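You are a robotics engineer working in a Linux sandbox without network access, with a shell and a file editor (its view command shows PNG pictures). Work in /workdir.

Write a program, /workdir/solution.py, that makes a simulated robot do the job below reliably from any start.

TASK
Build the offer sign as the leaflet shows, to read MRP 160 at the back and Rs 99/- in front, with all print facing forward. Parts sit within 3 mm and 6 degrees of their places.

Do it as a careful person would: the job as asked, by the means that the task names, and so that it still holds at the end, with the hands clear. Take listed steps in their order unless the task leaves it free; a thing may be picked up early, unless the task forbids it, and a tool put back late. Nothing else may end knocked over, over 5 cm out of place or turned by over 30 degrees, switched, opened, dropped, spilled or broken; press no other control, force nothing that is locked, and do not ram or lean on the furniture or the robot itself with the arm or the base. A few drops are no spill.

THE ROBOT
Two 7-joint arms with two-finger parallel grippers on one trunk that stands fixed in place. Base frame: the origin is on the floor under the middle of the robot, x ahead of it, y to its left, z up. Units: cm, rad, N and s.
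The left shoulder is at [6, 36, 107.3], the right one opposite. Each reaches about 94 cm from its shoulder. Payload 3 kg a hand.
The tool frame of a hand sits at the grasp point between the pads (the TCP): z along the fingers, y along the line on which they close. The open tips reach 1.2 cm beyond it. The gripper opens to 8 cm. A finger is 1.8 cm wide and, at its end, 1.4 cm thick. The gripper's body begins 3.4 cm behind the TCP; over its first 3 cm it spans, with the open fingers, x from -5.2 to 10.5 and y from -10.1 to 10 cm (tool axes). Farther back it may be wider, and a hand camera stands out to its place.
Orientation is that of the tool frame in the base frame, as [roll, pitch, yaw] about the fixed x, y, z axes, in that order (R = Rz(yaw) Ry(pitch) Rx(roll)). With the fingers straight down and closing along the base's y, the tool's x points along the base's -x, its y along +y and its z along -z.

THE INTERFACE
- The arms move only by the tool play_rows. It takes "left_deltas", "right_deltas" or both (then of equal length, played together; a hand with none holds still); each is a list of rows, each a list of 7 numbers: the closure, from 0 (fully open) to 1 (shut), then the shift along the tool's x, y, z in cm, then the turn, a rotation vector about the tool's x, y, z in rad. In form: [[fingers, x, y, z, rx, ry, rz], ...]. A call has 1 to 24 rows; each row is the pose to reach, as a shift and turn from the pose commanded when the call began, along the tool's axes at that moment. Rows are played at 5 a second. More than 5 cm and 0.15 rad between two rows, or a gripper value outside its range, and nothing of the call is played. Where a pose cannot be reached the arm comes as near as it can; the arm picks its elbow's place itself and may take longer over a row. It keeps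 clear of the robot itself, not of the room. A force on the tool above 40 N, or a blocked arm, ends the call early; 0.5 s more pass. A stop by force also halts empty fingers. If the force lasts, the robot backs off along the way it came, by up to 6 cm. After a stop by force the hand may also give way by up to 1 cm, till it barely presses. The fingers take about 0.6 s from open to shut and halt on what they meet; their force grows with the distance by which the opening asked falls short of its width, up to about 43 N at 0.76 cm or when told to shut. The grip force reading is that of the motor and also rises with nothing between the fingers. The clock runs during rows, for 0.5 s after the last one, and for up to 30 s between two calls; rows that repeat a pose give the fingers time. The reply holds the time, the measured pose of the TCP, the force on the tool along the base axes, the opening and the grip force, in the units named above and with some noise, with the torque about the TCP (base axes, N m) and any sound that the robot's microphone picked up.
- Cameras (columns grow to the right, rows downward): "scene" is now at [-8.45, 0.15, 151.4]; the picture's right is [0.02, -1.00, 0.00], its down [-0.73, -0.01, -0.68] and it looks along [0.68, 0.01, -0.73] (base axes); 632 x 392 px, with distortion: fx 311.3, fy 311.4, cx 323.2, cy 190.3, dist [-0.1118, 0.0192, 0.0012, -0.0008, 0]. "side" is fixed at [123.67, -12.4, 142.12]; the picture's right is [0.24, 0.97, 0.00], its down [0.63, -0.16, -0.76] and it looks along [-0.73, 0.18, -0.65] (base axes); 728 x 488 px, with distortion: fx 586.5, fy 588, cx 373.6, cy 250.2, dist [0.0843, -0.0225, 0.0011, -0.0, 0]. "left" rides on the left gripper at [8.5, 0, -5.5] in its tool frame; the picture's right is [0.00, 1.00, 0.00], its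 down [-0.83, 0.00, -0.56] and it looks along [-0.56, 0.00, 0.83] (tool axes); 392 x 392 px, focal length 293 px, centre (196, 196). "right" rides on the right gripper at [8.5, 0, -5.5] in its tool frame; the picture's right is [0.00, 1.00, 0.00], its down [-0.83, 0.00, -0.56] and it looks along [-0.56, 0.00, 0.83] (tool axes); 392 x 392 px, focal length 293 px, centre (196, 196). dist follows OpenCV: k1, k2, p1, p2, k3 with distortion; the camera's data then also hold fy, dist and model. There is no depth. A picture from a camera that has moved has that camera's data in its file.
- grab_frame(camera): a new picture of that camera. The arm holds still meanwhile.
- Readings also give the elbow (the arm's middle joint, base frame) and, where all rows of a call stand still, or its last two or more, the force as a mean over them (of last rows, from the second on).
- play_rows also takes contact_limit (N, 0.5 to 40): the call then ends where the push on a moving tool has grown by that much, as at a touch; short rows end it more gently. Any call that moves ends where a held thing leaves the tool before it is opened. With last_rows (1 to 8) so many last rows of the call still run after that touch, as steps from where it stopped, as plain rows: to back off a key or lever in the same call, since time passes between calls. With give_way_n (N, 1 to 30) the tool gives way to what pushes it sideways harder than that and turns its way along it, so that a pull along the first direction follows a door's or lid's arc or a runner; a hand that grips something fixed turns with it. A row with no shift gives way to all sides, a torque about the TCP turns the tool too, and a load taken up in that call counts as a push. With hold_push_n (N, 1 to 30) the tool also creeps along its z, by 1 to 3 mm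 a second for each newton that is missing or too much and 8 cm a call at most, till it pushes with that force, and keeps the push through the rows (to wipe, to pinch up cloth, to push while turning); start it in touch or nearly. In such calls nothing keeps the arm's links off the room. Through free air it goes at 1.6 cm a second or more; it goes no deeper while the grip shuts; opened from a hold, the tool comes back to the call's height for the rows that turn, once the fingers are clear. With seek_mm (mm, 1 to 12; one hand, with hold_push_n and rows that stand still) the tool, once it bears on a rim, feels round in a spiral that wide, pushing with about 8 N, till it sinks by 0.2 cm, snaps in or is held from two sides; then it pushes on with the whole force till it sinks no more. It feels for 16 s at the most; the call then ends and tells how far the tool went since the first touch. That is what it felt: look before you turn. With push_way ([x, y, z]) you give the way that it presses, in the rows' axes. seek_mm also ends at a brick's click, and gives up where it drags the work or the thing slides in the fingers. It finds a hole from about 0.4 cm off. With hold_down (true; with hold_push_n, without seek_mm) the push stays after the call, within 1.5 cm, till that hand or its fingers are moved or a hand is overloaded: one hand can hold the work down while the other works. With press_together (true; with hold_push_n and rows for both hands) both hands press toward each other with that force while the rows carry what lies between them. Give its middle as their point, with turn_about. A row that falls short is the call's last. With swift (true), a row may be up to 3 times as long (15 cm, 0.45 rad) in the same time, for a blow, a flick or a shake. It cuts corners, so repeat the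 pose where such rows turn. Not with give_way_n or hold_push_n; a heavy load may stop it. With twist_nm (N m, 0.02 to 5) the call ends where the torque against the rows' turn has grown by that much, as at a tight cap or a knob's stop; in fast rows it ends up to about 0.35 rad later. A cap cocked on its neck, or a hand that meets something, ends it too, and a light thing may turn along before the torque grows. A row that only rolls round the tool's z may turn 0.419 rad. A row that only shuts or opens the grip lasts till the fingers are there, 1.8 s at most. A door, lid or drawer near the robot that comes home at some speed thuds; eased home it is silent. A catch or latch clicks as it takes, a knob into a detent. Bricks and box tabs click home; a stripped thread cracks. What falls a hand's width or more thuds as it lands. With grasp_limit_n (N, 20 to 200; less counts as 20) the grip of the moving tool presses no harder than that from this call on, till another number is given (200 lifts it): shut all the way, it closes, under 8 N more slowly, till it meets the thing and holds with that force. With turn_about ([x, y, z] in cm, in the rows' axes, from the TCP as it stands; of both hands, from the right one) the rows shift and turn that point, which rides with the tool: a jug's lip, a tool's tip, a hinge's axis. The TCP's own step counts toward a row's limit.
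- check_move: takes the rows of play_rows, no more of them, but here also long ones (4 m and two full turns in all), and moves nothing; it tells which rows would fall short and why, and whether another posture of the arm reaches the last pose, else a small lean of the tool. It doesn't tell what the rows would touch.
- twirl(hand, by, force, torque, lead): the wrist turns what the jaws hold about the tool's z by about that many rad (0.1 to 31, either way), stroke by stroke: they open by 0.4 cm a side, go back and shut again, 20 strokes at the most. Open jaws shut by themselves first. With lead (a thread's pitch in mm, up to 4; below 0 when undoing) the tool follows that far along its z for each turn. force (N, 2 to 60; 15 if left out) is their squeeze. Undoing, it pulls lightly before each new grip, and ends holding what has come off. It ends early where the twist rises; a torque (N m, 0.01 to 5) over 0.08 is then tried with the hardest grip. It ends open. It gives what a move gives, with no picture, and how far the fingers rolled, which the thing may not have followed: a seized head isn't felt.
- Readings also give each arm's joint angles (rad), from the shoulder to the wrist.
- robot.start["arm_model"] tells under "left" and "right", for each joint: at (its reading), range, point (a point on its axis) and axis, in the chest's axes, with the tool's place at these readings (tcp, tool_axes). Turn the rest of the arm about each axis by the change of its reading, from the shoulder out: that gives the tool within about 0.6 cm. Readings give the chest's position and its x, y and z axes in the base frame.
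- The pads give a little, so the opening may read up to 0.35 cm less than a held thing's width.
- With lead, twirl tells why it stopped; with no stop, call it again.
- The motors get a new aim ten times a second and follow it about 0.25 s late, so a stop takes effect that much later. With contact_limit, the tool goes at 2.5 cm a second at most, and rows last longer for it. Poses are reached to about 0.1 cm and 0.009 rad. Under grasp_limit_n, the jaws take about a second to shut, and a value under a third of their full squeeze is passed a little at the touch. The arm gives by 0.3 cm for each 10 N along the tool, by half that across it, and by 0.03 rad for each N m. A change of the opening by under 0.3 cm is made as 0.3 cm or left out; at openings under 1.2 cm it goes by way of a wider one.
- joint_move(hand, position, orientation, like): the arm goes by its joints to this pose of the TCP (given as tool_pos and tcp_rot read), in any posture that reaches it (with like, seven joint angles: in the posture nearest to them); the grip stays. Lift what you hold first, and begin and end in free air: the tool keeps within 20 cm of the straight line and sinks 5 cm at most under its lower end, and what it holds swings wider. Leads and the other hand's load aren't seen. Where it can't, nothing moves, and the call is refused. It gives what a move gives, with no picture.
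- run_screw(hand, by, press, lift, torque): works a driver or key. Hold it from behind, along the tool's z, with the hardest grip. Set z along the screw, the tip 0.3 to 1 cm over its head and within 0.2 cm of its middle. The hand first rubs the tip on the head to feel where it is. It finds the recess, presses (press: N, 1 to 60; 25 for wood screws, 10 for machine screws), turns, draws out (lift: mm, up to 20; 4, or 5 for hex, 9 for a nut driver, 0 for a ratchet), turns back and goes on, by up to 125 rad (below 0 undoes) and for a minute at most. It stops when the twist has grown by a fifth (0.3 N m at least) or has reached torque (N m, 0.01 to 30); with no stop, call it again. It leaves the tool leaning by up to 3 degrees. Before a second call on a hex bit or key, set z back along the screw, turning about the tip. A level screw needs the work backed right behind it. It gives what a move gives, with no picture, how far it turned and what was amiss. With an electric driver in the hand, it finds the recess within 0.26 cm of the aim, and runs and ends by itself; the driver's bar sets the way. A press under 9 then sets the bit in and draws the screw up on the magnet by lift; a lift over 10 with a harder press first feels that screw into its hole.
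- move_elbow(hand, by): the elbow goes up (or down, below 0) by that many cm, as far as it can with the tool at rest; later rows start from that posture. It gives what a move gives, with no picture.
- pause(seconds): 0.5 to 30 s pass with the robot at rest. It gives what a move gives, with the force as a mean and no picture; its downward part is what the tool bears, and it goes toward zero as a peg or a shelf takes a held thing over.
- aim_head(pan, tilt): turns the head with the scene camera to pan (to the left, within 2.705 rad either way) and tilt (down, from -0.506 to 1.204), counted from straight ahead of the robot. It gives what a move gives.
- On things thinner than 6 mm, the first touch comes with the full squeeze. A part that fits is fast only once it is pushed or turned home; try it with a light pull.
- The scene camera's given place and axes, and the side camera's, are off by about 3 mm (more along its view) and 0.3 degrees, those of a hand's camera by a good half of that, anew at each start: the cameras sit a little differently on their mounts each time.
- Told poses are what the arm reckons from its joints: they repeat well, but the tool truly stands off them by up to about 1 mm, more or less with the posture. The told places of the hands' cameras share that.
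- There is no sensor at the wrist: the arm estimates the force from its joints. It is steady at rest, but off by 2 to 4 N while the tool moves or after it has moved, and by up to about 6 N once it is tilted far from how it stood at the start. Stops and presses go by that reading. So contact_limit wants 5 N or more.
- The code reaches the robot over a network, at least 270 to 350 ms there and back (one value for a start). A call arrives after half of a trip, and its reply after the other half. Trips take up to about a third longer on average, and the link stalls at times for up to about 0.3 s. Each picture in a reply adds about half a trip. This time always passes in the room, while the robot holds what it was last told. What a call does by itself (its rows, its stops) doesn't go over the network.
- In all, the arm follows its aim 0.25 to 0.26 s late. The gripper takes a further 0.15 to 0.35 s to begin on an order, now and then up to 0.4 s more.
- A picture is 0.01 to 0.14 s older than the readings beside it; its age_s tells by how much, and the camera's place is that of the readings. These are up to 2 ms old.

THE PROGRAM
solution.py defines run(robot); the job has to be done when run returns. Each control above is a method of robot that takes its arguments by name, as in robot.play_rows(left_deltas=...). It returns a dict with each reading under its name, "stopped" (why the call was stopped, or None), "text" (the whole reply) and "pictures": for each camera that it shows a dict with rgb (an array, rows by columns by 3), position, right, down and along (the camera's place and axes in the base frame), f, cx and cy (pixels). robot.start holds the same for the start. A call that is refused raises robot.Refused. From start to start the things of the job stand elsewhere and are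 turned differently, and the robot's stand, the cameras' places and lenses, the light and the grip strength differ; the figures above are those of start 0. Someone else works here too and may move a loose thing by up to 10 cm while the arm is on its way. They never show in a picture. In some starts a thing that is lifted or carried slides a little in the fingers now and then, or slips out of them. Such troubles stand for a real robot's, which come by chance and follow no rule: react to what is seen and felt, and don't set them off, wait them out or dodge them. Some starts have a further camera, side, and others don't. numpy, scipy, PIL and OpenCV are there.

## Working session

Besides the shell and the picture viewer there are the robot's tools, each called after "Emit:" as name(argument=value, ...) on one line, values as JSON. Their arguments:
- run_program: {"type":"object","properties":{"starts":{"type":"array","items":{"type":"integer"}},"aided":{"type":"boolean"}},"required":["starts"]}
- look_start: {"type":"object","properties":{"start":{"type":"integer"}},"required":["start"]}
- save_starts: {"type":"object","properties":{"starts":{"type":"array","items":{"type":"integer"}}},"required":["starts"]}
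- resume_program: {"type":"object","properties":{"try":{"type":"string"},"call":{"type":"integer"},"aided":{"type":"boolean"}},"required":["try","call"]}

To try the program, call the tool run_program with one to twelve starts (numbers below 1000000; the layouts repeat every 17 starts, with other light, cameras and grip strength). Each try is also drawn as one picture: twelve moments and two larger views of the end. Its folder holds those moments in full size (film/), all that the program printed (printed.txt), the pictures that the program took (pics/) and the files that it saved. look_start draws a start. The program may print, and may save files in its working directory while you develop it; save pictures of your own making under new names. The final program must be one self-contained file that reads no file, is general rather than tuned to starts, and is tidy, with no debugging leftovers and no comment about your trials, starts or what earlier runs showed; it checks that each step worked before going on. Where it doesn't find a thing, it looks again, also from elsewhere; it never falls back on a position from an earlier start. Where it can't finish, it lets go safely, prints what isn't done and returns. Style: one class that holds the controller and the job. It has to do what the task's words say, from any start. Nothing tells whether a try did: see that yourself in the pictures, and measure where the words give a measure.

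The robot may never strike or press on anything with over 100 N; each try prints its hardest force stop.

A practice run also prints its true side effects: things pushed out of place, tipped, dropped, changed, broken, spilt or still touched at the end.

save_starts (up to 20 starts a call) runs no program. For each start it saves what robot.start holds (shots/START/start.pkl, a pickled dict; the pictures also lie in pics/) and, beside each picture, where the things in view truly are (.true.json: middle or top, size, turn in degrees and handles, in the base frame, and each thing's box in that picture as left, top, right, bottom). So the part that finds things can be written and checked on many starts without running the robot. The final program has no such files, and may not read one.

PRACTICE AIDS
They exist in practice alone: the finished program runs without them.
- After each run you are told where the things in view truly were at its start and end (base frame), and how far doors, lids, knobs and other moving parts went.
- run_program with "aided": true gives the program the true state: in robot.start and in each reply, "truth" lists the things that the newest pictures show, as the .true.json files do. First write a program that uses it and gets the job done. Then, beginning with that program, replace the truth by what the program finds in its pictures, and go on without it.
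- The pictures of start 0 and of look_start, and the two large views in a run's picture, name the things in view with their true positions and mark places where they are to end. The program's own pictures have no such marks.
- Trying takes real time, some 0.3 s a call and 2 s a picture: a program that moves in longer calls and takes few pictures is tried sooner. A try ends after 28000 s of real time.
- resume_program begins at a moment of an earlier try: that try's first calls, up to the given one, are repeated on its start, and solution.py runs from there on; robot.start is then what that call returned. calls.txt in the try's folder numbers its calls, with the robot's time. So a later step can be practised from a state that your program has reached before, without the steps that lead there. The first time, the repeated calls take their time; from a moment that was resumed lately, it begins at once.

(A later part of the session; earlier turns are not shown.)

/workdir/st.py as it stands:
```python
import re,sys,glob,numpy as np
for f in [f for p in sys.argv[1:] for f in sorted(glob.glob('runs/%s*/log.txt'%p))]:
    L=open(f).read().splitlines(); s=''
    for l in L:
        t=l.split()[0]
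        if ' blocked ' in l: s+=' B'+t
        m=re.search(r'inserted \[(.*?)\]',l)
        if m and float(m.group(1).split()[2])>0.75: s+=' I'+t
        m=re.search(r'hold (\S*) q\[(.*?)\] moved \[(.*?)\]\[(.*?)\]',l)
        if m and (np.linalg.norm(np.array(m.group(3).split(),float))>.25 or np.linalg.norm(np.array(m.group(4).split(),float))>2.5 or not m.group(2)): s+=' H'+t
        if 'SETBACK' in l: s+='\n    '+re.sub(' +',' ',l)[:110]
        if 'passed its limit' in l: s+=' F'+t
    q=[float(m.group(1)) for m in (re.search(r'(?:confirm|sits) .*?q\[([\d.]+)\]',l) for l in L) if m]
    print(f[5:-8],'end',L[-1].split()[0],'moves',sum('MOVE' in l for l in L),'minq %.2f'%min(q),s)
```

Emit:
run_program(starts=[59,60,61,62,63,64])

```text
start 59: the program ran to its end; ended at 634 s after 354 calls; force stops 0; side effects: none; picture: runs/024_start59/film.png
truly, at the start (base frame, cm): sign base middle [57.6, 2.8, 76.9], turned 0.0 degrees; red word block middle [57.5, -7.4, 76.3], turned -152.0 degrees; white one block middle [39.0, -9.7, 76.3], turned 141.0 degrees; white six block middle [82.4, 7.5, 76.3], turned -119.0 degrees; white zero block middle [41.6, 9.8, 76.3], turned -30.0 degrees; green word block middle [67.3, -14.6, 76.3], turned -125.0 degrees; yellow nine block middle [71.4, -7.9, 76.3], turned 75.0 degrees; yellow nine block middle [49.8, -13.6, 76.3], turned -27.0 degrees; yellow stroke block middle [60.1, -12.3, 76.3], turned 34.0 degrees; sign post middle [71.6, 9.0, 79.3], turned -72.0 degrees; sign post middle [76.2, 10.5, 79.3], turned -72.0 degrees; sign header middle [57.6, 13.5, 77.1], turned 172.0 degrees; sign leaflet middle [56.0, 34.4, 87.3], turned 2.0 degrees; white eight block middle [43.2, -3.5, 76.3], turned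 -4.0 degrees; yellow five block middle [72.5, 3.5, 76.3], turned -2.0 degrees; post holder middle [73.9, 9.7, 75.5], turned 108.0 degrees
truly, at the end (base frame, cm): sign base middle [57.6, 2.8, 76.9], turned 0.0 degrees; red word block middle [51.0, 3.2, 80.9], turned 0.0 degrees; white one block middle [55.4, 3.3, 80.9], turned 0.0 degrees; white six block middle [59.8, 3.3, 80.9], turned 0.0 degrees; white zero block middle [64.2, 3.2, 80.9], turned 0.0 degrees; green word block middle [51.0, -1.3, 77.1], turned 0.0 degrees; yellow nine block middle [59.8, -1.4, 77.1], turned 0.0 degrees; yellow nine block middle [55.4, -1.3, 77.1], turned 0.0 degrees; yellow stroke block middle [64.2, -1.3, 77.1], turned 0.0 degrees; sign post middle [50.6, 7.1, 81.5], turned 13.0 degrees; sign post middle [64.6, 7.1, 81.5], turned 74.0 degrees; sign header middle [57.7, 7.2, 87.6], turned 0.0 degrees; sign leaflet middle [56.0, 34.4, 87.3], turned 2.0 degrees
The sign is built.

start 60: the program ran to its end; ended at 835 s after 450 calls; force stops 0; side effects: none; picture: runs/024_start60/film.png
truly, at the start (base frame, cm): sign base middle [52.8, 2.1, 76.9], turned 0.0 degrees; red word block middle [71.4, -2.1, 76.3], turned 44.0 degrees; white one block middle [31.7, -7.3, 76.3], turned -179.0 degrees; white six block middle [74.4, 26.0, 76.3], turned 6.0 degrees; white zero block middle [37.8, -13.8, 76.3], turned -148.0 degrees; green word block middle [58.2, -7.4, 76.3], turned -165.0 degrees; yellow nine block middle [66.5, -1.3, 76.3], turned 50.0 degrees; yellow nine block middle [29.2, -15.4, 76.3], turned -86.0 degrees; yellow stroke block middle [38.1, -9.2, 76.3], turned 22.0 degrees; sign post middle [60.4, 13.0, 79.3], turned -95.0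 degrees; sign post middle [65.2, 12.6, 79.3], turned -95.0 degrees; sign header middle [41.4, 12.0, 77.1], turned 6.0 degrees; sign leaflet middle [49.2, 32.8, 87.3], turned 2.0 degrees; soap middle [87.0, -11.0, 75.3], turned 3.0 degrees; yellow five block middle [67.5, 3.5, 76.3], turned -2.0 degrees; cistern block middle [87.0, -4.4, 75.3], turned -4.0 degrees
truly, at the end (base frame, cm): sign base middle [52.7, 2.1, 76.9], turned 0.0 degrees; red word block middle [46.2, 2.6, 80.9], turned 0.0 degrees; white one block middle [50.6, 2.6, 80.9], turned 0.0 degrees; white six block middle [55.0, 2.6, 80.9], turned 0.0 degrees; white zero block middle [59.4, 2.6, 80.9], turned 0.0 degrees; green word block middle [46.1, -1.9, 77.1], turned 0.0 degrees; yellow nine block middle [54.9, -2.0, 77.1], turned 0.0 degrees; yellow nine block middle [50.5, -2.0, 77.1], turned 0.0 degrees; yellow stroke block middle [59.3, -1.9, 77.1], turned 0.0 degrees; sign post middle [45.8, 6.4, 81.5], turned -86.0 degrees; sign post middle [59.7, 6.4, 81.5], turned -125.0 degrees; sign header middle [52.8, 6.5, 87.6], turned 0.0 degrees; sign leaflet middle [49.2, 32.8, 87.3], turned 2.0 degrees
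Setback: the part slipped out of the fingers.
Setback: the header is not to be seen.
The sign is built.

start 61: the program ran to its end; ended at 525 s after 314 calls; force stops 0; side effects: none; picture: runs/024_start61/film.png
truly, at the start (base frame, cm): sign base middle [62.8, 2.1, 76.9], turned 0.0 degrees; red word block middle [87.6, 11.8, 76.3], turned -20.0 degrees; white one block middle [38.6, -11.6, 76.3], turned 124.0 degrees; white six block middle [75.3, -8.4, 76.3], turned 59.0 degrees; white zero block middle [55.9, -11.0, 76.3], turned 167.0 degrees; green word block middle [61.6, -7.2, 76.3], turned -139.0 degrees; yellow nine block middle [68.2, -7.3, 76.3], turned 119.0 degrees; yellow nine block middle [80.1, -10.8, 76.3], turned 149.0 degrees; yellow stroke block middle [77.2, -16.1, 76.3], turned 172.0 degrees; sign post middle [72.1, 18.1, 79.3], turned -114.0 degrees; sign post middle [76.5, 16.1, 79.3], turned -114.0 degrees; sign header middle [53.7, 16.0, 77.1], turned -15.0 degrees; sign leaflet middle [68.3, 32.5, 87.3], turned -2.0 degrees; post holder middle [74.3, 17.1, 75.5], turned 66.0 degrees; yellow five block middle [77.5, 3.5, 76.3], turned -2.0 degrees; white eight block middle [48.2, -3.5, 76.3], turned -4.0 degrees
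truly, at the end (base frame, cm): sign base middle [62.8, 2.1, 76.9], turned 0.0 degrees; red word block middle [56.2, 2.6, 80.9], turned 0.0 degrees; white one block middle [60.7, 2.6, 80.9], turned 0.0 degrees; white six block middle [65.1, 2.6, 80.9], turned 0.0 degrees; white zero block middle [69.5, 2.6, 80.9], turned 0.0 degrees; green word block middle [56.2, -2.0, 77.1], turned 0.0 degrees; yellow nine block middle [60.6, -2.1, 77.1], turned 0.0 degrees; yellow nine block middle [65.0, -2.0, 77.1], turned 0.0 degrees; yellow stroke block middle [69.4, -2.0, 77.1], turned 0.0 degrees; sign post middle [55.8, 6.4, 81.5], turned 3.0 degrees; sign post middle [69.8, 6.4, 81.5], turned 35.0 degrees; sign header middle [62.8, 6.4, 87.6], turned 0.0 degrees; sign leaflet middle [68.3, 32.5, 87.3], turned -2.0 degrees
The sign is built.

start 62: the program ran to its end; ended at 633 s after 362 calls; force stops 0; side effects: none; picture: runs/024_start62/film.png
truly, at the start (base frame, cm): sign base middle [57.8, 2.1, 76.9], turned 0.0 degrees; red word block middle [61.3, 18.4, 76.3], turned -82.0 degrees; white one block middle [42.5, 4.6, 76.3], turned 165.0 degrees; white six block middle [44.3, 0.1, 76.3], turned -172.0 degrees; white zero block middle [61.0, -8.7, 76.3], turned 75.0 degrees; green word block middle [56.6, 11.3, 76.3], turned 88.0 degrees; yellow nine block middle [47.6, 13.0, 76.3], turned -4.0 degrees; yellow nine block middle [45.5, -11.4, 76.3], turned -41.0 degrees; yellow stroke block middle [56.4, -7.7, 76.3], turned 175.0 degrees; sign post middle [77.1, 10.2, 79.3], turned -102.0 degrees; sign post middle [81.7, 9.2, 79.3], turned -102.0 degrees; sign header middle [36.6, 3.3, 77.1], turned -82.0 degrees; sign leaflet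 middle [54.2, 32.1, 87.3], turned 3.0 degrees; yellow five block middle [72.5, 3.5, 76.3], turned -2.0 degrees; white eight block middle [43.2, -3.5, 76.3], turned -4.0 degrees; soap middle [92.0, -11.0, 75.3], turned 3.0 degrees
truly, at the end (base frame, cm): sign base middle [57.8, 2.1, 76.9], turned 0.0 degrees; red word block middle [51.2, 2.6, 80.9], turned 0.0 degrees; white one block middle [55.6, 2.6, 80.9], turned 0.0 degrees; white six block middle [60.0, 2.5, 80.9], turned 0.0 degrees; white zero block middle [64.4, 2.6, 80.9], turned 0.0 degrees; green word block middle [51.2, -2.0, 77.1], turned 0.0 degrees; yellow nine block middle [60.0, -2.0, 77.1], turned 0.0 degrees; yellow nine block middle [55.6, -2.0, 77.1], turned 0.0 degrees; yellow stroke block middle [64.4, -2.0, 77.1], turned 0.0 degrees; sign post middle [50.8, 6.4, 81.5], turned -163.0 degrees; sign post middle [64.8, 6.4, 81.5], turned -23.0 degrees; sign header middle [57.8, 6.4, 87.6], turned 0.0 degrees; sign leaflet middle [54.2, 32.1, 87.3], turned 3.0 degrees
The sign is built.

start 63: the program ran to its end; ended at 513 s after 291 calls; force stops 0; side effects: none; picture: runs/024_start63/film.png
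truly, at the start (base frame, cm): sign base middle [53.7, -7.5, 76.9], turned 103.0 degrees; red word block middle [65.1, -2.2, 76.3], turned 137.0 degrees; white one block middle [53.3, 7.1, 76.3], turned 75.0 degrees; white six block middle [69.4, -10.6, 76.3], turned 163.0 degrees; white zero block middle [31.5, -17.0, 76.3], turned 91.0 degrees; green word block middle [42.8, -0.2, 76.3], turned -78.0 degrees; yellow nine block middle [76.4, -4.7, 76.3], turned -50.0 degrees; yellow nine block middle [32.2, -12.6, 76.3], turned 154.0 degrees; yellow stroke block middle [74.6, -13.8, 76.3], turned 136.0 degrees; sign post middle [66.7, 13.3, 79.3], turned -88.0 degrees; sign post middle [71.5, 13.5, 79.3], turned -88.0 degrees; sign header middle [35.7, 10.0, 77.1], turned -109.0 degrees; white eight block middle [38.2, -3.5, 76.3], turned -4.0 degrees; post holder middle [69.1, 13.4, 75.5], turned 92.0 degrees; sign leaflet middle [49.9, 33.4, 87.3], turned -4.0 degrees; yellow five block middle [67.5, 3.5, 76.3], turned -2.0 degrees
truly, at the end (base frame, cm): sign base middle [53.3, -7.5, 76.9], turned 103.0 degrees; red word block middle [54.3, -14.0, 80.9], turned 103.0 degrees; white one block middle [53.4, -9.7, 80.9], turned 102.0 degrees; white six block middle [52.3, -5.5, 80.9], turned 103.0 degrees; white zero block middle [51.4, -1.2, 80.9], turned 103.0 degrees; green word block middle [58.8, -13.0, 77.1], turned 103.0 degrees; yellow nine block middle [56.9, -4.5, 77.1], turned 103.0 degrees; yellow nine block middle [57.9, -8.8, 77.1], turned 103.0 degrees; yellow stroke block middle [55.9, -0.2, 77.1], turned 103.0 degrees; sign post middle [50.7, -15.3, 81.5], turned -17.0 degrees; sign post middle [47.6, -1.6, 81.5], turned 165.0 degrees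; sign header middle [49.1, -8.5, 87.6], turned 103.0 degrees; sign leaflet middle [49.9, 33.4, 87.3], turned -4.0 degrees
The sign is built.

start 64: the program ran to its end; ended at 530 s after 319 calls; force stops 0; side effects: none; picture: runs/024_start64/film.png
truly, at the start (base frame, cm): sign base middle [51.5, 0.5, 76.9], turned -1.0 degrees; red word block middle [77.1, 9.4, 76.3], turned -91.0 degrees; white one block middle [73.1, 4.6, 76.3], turned 173.0 degrees; white six block middle [49.8, 9.9, 76.3], turned 178.0 degrees; white zero block middle [32.4, -5.0, 76.3], turned 34.0 degrees; green word block middle [49.8, -11.8, 76.3], turned 21.0 degrees; yellow nine block middle [76.7, 0.0, 76.3], turned -89.0 degrees; yellow nine block middle [44.0, -18.2, 76.3], turned -162.0 degrees; yellow stroke block middle [71.3, -1.0, 76.3], turned -42.0 degrees; sign post middle [65.7, 11.6, 79.3], turned -98.0 degrees; sign post middle [70.4, 11.0, 79.3], turned -98.0 degrees; sign header middle [41.8, 15.3, 77.1], turned -1.0 degrees; sign leaflet middle [51.6, 32.2, 87.3], turned -12.0 degrees; white eight block middle [38.2, -3.5, 76.3], turned -4.0 degrees; yellow five block middle [67.5, 3.5, 76.3], turned -2.0 degrees; post holder middle [68.1, 11.3, 75.5], turned 82.0 degrees
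truly, at the end (base frame, cm): sign base middle [51.5, 0.5, 76.9], turned -1.0 degrees; red word block middle [44.9, 1.1, 80.9], turned -1.0 degrees; white one block middle [49.3, 1.0, 80.9], turned -1.0 degrees; white six block middle [53.7, 1.0, 80.9], turned -1.0 degrees; white zero block middle [58.1, 0.9, 80.9], turned -1.0 degrees; green word block middle [44.8, -3.5, 77.1], turned -1.0 degrees; yellow nine block middle [53.6, -3.6, 77.1], turned -1.0 degrees; yellow nine block middle [49.2, -3.6, 77.1], turned -1.0 degrees; yellow stroke block middle [58.0, -3.7, 77.1], turned -2.0 degrees; sign post middle [44.6, 4.9, 81.5], turned -92.0 degrees; sign post middle [58.6, 4.7, 81.5], turned 47.0 degrees; sign header middle [51.5, 4.8, 87.6], turned -1.0 degrees; sign leaflet middle [51.6, 32.2, 87.3], turned -12.0 degrees
The sign is built.
```

```bash
cd /workdir && wc -l src/*.py && python st.py 024 && ls runs | tail -20
```

```text
    93 src/a_geom.py
   130 src/b_shapes.py
   568 src/c_vision.py
   194 src/d_arm.py
   493 src/e_job.py
   227 src/f_plan.py
   277 src/g_hand.py
   111 src/z_dev.py
  2093 total
024_start59 end 633.6 moves 14 minq 0.56  B192.2 H219.9 B311.7 B385.6 B418.6 B457.9
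024_start60 end 834.5 moves 14 minq 0.46  B192.7 B227.6 B361.7 B466.0 I496.5 I503.0 B509.7 H530.4 H533.7
     567.5 SETBACK the part slipped out of the fingers <- put/put/travel
     624.3 SETBACK the header is not to be seen <- next_move
024_start61 end 524.7 moves 11 minq 0.56  B144.6 H283.3
024_start62 end 633.2 moves 14 minq 0.69  B329.0 I440.0 B503.5
024_start63 end 512.8 moves 11 minq 0.91  B243.4 B281.8 I341.2 B370.3
024_start64 end 529.7 moves 12 minq 0.75  B184.6 B255.2 B348.6 B380.9 B409.3
021_start45
021_start46
021_start47
021_start48
022_start49
022_start50
022_start51
022_start52
023_start53
023_start54
023_start55
023_start56
023_start57
023_start58
024_start59
024_start60
024_start61
024_start62
024_start63
024_start64
```

```bash
cd /workdir && cat src/a_geom.py src/b_shapes.py
```

```text
import itertools
from collections import Counter
from types import SimpleNamespace

import cv2
import numpy as np
from scipy import ndimage
from scipy.spatial.transform import Rotation

HANDS = ("left", "right")
UP = np.array([0.0, 0.0, 1.0])
CORNERS = np.array(list(itertools.product((-1, 1), repeat=3)))


def altered(item, **changes):
    return SimpleNamespace(**{**vars(item), **changes})


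def frame(position=(0.0, 0.0, 0.0), turn=(0.0, 0.0, 0.0)):
    """Homogeneous pose from a position and a rotation vector."""
    pose = np.eye(4)
    pose[:3, :3] = cv2.Rodrigues(np.asarray(turn, float))[0]
    pose[:3, 3] = position
    return pose


def upright(x, y, z, yaw):
    return frame((x, y, z), (0.0, 0.0, yaw))


def inverse(pose):
    result = np.eye(4)
    result[:3, :3] = pose[:3, :3].T
    result[:3, 3] = -pose[:3, :3].T @ pose[:3, 3]
    return result


def carry(pose, points):
    return np.asarray(points, float) @ pose[:3, :3].T + pose[:3, 3]


def shifted(pose, shift):
    result = pose.copy()
    result[:3, 3] += shift
    return result


def turn_of(matrix):
    return Rotation.from_matrix(matrix[..., :3, :3]).as_rotvec()


def yaw_of(pose):
    return float(np.arctan2(pose[1, 0], pose[0, 0]))


def length(vector):
    return np.linalg.norm(vector, axis=-1)


def unit(vector):
    return vector / np.maximum(length(vector), 1e-9)[..., None]


def apart(first, second):
    """Distance and angle between two poses."""
    return float(length(first[:3, 3] - second[:3, 3])), float(length(turn_of(inverse(first) @ second)))


def blend(first, second, share):
    step = inverse(first) @ second
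    return first @ frame(step[:3, 3] * share, turn_of(step) * share)


def span(low, high):
    """Box between two corners, as (pose, half sizes)."""
    low, high = np.asarray(low, float), np.asarray(high, float)
    return frame((low + high) / 2), np.abs(high - low) / 2


def box_gaps(poses_a, halves_a, poses_b, halves_b):
    """Lower bound of the distance between pairs of boxes, by separating axes; below 0 they overlap."""
    turn = np.einsum("nki,nkj->nij", poses_a[:, :3, :3], poses_b[:, :3, :3])
    offset = np.einsum("nki,nk->ni", poses_a[:, :3, :3], poses_b[:, :3, 3] - poses_a[:, :3, 3])
    size = np.abs(turn)
    along_a = np.abs(offset) - halves_a - np.einsum("nij,nj->ni", size, halves_b)
    along_b = np.abs(np.einsum("ni,nij->nj", offset, turn)) - halves_b - np.einsum("nij,ni->nj", size, halves_a)
    one, two = [1, 2, 0], [2, 0, 1]
    crossed = (np.abs(offset[:, two, None] * turn[:, one] - offset[:, one, None] * turn[:, two])
               - halves_a[:, one, None] * size[:, two] - halves_a[:, two, None] * size[:, one]
               - halves_b[:, None, one] * size[:, :, two] - halves_b[:, None, two] * size[:, :, one])
    sine = np.sqrt(np.maximum(1 - turn ** 2, 0))
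    crossed = np.where(sine > 0.05, crossed / np.maximum(sine, 0.05), -np.inf)
    return np.maximum(np.maximum(along_a.max(1), along_b.max(1)), crossed.max((1, 2)))


def edge_points(points, first, second, radius, crease=1.0):
    """Rows of [axis of the rounding, the normals of both faces, radius, weight where both faces show]."""
    points = np.atleast_2d(points)
    first, second = np.broadcast_to(first, points.shape), np.broadcast_to(second, points.shape)
    core = points - radius * (first + second) / (1 + (first * second).sum(1, keepdims=True))
    return np.column_stack([core, first, second, np.full(len(points), radius), np.full(len(points), crease)])


def spaced(low, high, spacing):
    return np.linspace(low + 0.3, high - 0.3, max(2, round((high - low) / spacing)))


def box_edges(low, high, radius, spacing):
    rows, axes = [], np.eye(3)
    for along, side_a, side_b in itertools.product(range(3), (-1, 1), (-1, 1)):
        a, b = (along + 1) % 3, (along + 2) % 3
        corner = axes[a] * (high if side_a > 0 else low)[a] + axes[b] * (high if side_b > 0 else low)[b]
        points = corner + np.outer(spaced(low[along], high[along], spacing), axes[along])
        rows.append(edge_points(points, side_a * axes[a], side_b * axes[b], radius, 0.5))
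    return np.vstack(rows)


def socket_edges(centre, half):
    rows, axes = [], np.eye(3)
    for across, side in itertools.product((0, 1), (-1, 1)):
        run = spaced(-half[1 - across], half[1 - across], 0.5)
        points = centre + side * half[across] * axes[across] + np.outer(run, axes[1 - across])
        rows.append(edge_points(points, UP, -side * axes[across], 0.1))
    return np.vstack(rows)


def spokes(count, phase=0.0):
    angles = (np.arange(count) + phase) * 2 * np.pi / count
    return np.column_stack([np.cos(angles), np.sin(angles), np.zeros(count)])


def hole_edges(centre, radius):
    return edge_points(centre + radius * spokes(12), UP, -spokes(12), 0.1)


def base_edges():
    back = box_edges((-10, RISER, -2.9), (10, 5.9, 2.9), 0.0, 0.8)
    front = box_edges((-10, -5.9, -2.9), (10, RISER, -0.9), 0.0, 0.8)
    steps = np.vstack([back, front])
    steps = steps[(np.abs(steps[:, 1] - RISER) > 0.01) | (steps[:, 2] > -0.91)]
    sockets = [socket_edges(np.array([x, y, top]), (1.475, 0.975)) for y, top in ROWS for x in COLUMNS]
    return np.vstack([steps, *sockets, *(hole_edges(np.array([x, HOLE_Y, 2.9]), 0.68) for x in HOLES_X)])


def post_edges():
    """A rod whose ends taper to flat tips."""
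    rows = [edge_points(0.6 / np.cos(np.pi / 8) * spokes(8, 0.5) + z * UP, spokes(8), spokes(8, 1), 0.6, 0.0)
            for z in spaced(-4.3, 4.3, 0.7)]
    for end in (-UP, UP):
        taper = unit(0.45 * spokes(24) + 0.24 * end)
        rows += [edge_points(0.36 * spokes(24) + 4.75 * end, end, taper, 0.03, 0.7),
                 edge_points(0.6 * spokes(24) + 4.3 * end, taper, spokes(24), 0.03, 0.0)]
    return np.vstack(rows)


def board_edges():
    edges = box_edges((-21.1, -15, -0.05), (21.1, 15, 0.05), 0.0, 1.0)
    return np.column_stack([carry(BOARD, edges[:, :3]), edges[:, 3:6] @ BOARD[:3, :3].T,
                            edges[:, 6:9] @ BOARD[:3, :3].T, edges[:, 9:]])


def shape(half, edges, boxes=None):
    half = np.array(half)
    return SimpleNamespace(half=half, boxes=boxes or [span(-half, half)], edges=edges)


# The base, about its middle: y and top of the back and the front row, x of the sockets, the post holes.
ROWS = ((0.45, 2.9), (-4.25, -0.9))
COLUMNS = (-6.6, -2.2, 2.2, 6.6)
RISER, HOLE_Y, HOLES_X = -1.15, 4.25, (-7.0, 7.0)
# The leaflet's slanted board, about the middle of the leaflet and its foot.
BOARD = frame((0, -2.55, 0.1), (1.07, 0, 0))

SHAPES = {
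    "block": shape((1.4, 0.9, 2.3), box_edges((-1.4, -0.9, -2.3), (1.4, 0.9, 2.3), 0.12, 0.4)),
    "post": shape((0.6, 0.6, 4.75), post_edges()),
    "header": shape((10, 1.2, 3.1), box_edges((-10, -1.2, -3.1), (10, 1.2, 3.1), 0.05, 0.5)),
    "holder": shape((2, 4.2, 1.5), np.vstack([box_edges((-2, -4.2, -1.5), (2, 4.2, 1.5), 0.0, 0.5),
                                              *(hole_edges(np.array([0, y, 1.5]), 0.75) for y in (-2.4, 2.4))])),
    "base": shape((10, 5.9, 2.9), base_edges(),
                  [span((-10, RISER, -2.9), (10, 5.9, 2.9)), span((-10, -5.9, -2.9), (10, RISER, -0.9))]),
    "leaflet": shape((21, 9.65, 13.25), board_edges(),
                     [(BOARD, np.array([21, 15.0, 0.5])), span((-21, -9.65, -13.25), (21, 9.65, -12.75))]),
}

# Print as strokes (x1, z1, x2, z2, width) on the front face, about the part's middle.
BARS = {"a": (-0.65, 1.78, 0.65, 1.78), "b": (0.65, 1.78, 0.65, 0.52), "c": (0.65, 0.52, 0.65, -0.74),
        "d": (-0.65, -0.74, 0.65, -0.74), "e": (-0.65, -0.74, -0.65, 0.52), "f": (-0.65, 0.52, -0.65, 1.78),
        "g": (-0.65, 0.52, 0.65, 0.52)}
PRINTS = {digit: [(*BARS[bar], 0.3) for bar in bars]
          for digit, bars in (("0", "abcdef"), ("5", "afgcd"), ("6", "afgcde"), ("8", "abcdefg"), ("9", "abcdfg"))}
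PRINTS.update({
    "1": [(0, 1.78, 0, -0.74, 0.3)],
    "/-": [(-0.85, -0.7, -0.07, 1.72, 0.3), (0.28, 0.35, 0.95, 0.35, 0.3)],
    "MRP": [(-0.5, 0.55, 0.5, 0.55, 1.2)],
    "Rs": [(-0.45, 0.0, -0.45, 1.0, 0.75), (0.5, -0.1, 0.5, 0.5, 0.6)],
    "BLEACH": [(-7.5, 0.9, -1.5, 0.9, 2.8), (1.5, 1.0, 8.5, 1.0, 0.8), (-10, -2.5, 10, -2.5, 2.0)],
})
LABELS = {("block", "red"): ("MRP",), ("block", "green"): ("Rs",), ("block", "white"): ("0", "1", "6", "8"),
          ("block", "yellow"): ("5", "9", "/-"), ("header", "green"): ("BLEACH",)}
HALF_TURNS = [frame(turn=np.pi * axis) for axis in (np.zeros(3), *np.eye(3))]


def thing(kind, pose, colour=None):
    return SimpleNamespace(kind=kind, pose=pose, colour=colour, shape=SHAPES[kind],
                           label="post" if kind == "post" else None,
                           evidence=np.zeros((len(HALF_TURNS), len(LABELS.get((kind, colour), ())))))


def boxes_of(things):
    return [(item.pose @ pose, half) for item in things for pose, half in item.shape.boxes]


def finger_boxes(opening):
    """Both fingers in the tool frame: the pad, the slanted neck and the root."""
    boxes = []
    for side in (-1, 1):
        inner = opening / 2
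        neck = frame((0, side * (inner + 1.62), -1.4), (side * 0.55, 0, 0))
        boxes += [span((-0.9, side * inner, -0.5), (0.9, side * (inner + 1.4), 1.2)),
                  (neck, np.array([1.0, 0.35, 1.05])),
                  span((-1.05, side * (inner + 1.3), -3.4), (1.05, side * (inner + 2.65), -2.1))]
    return boxes
```

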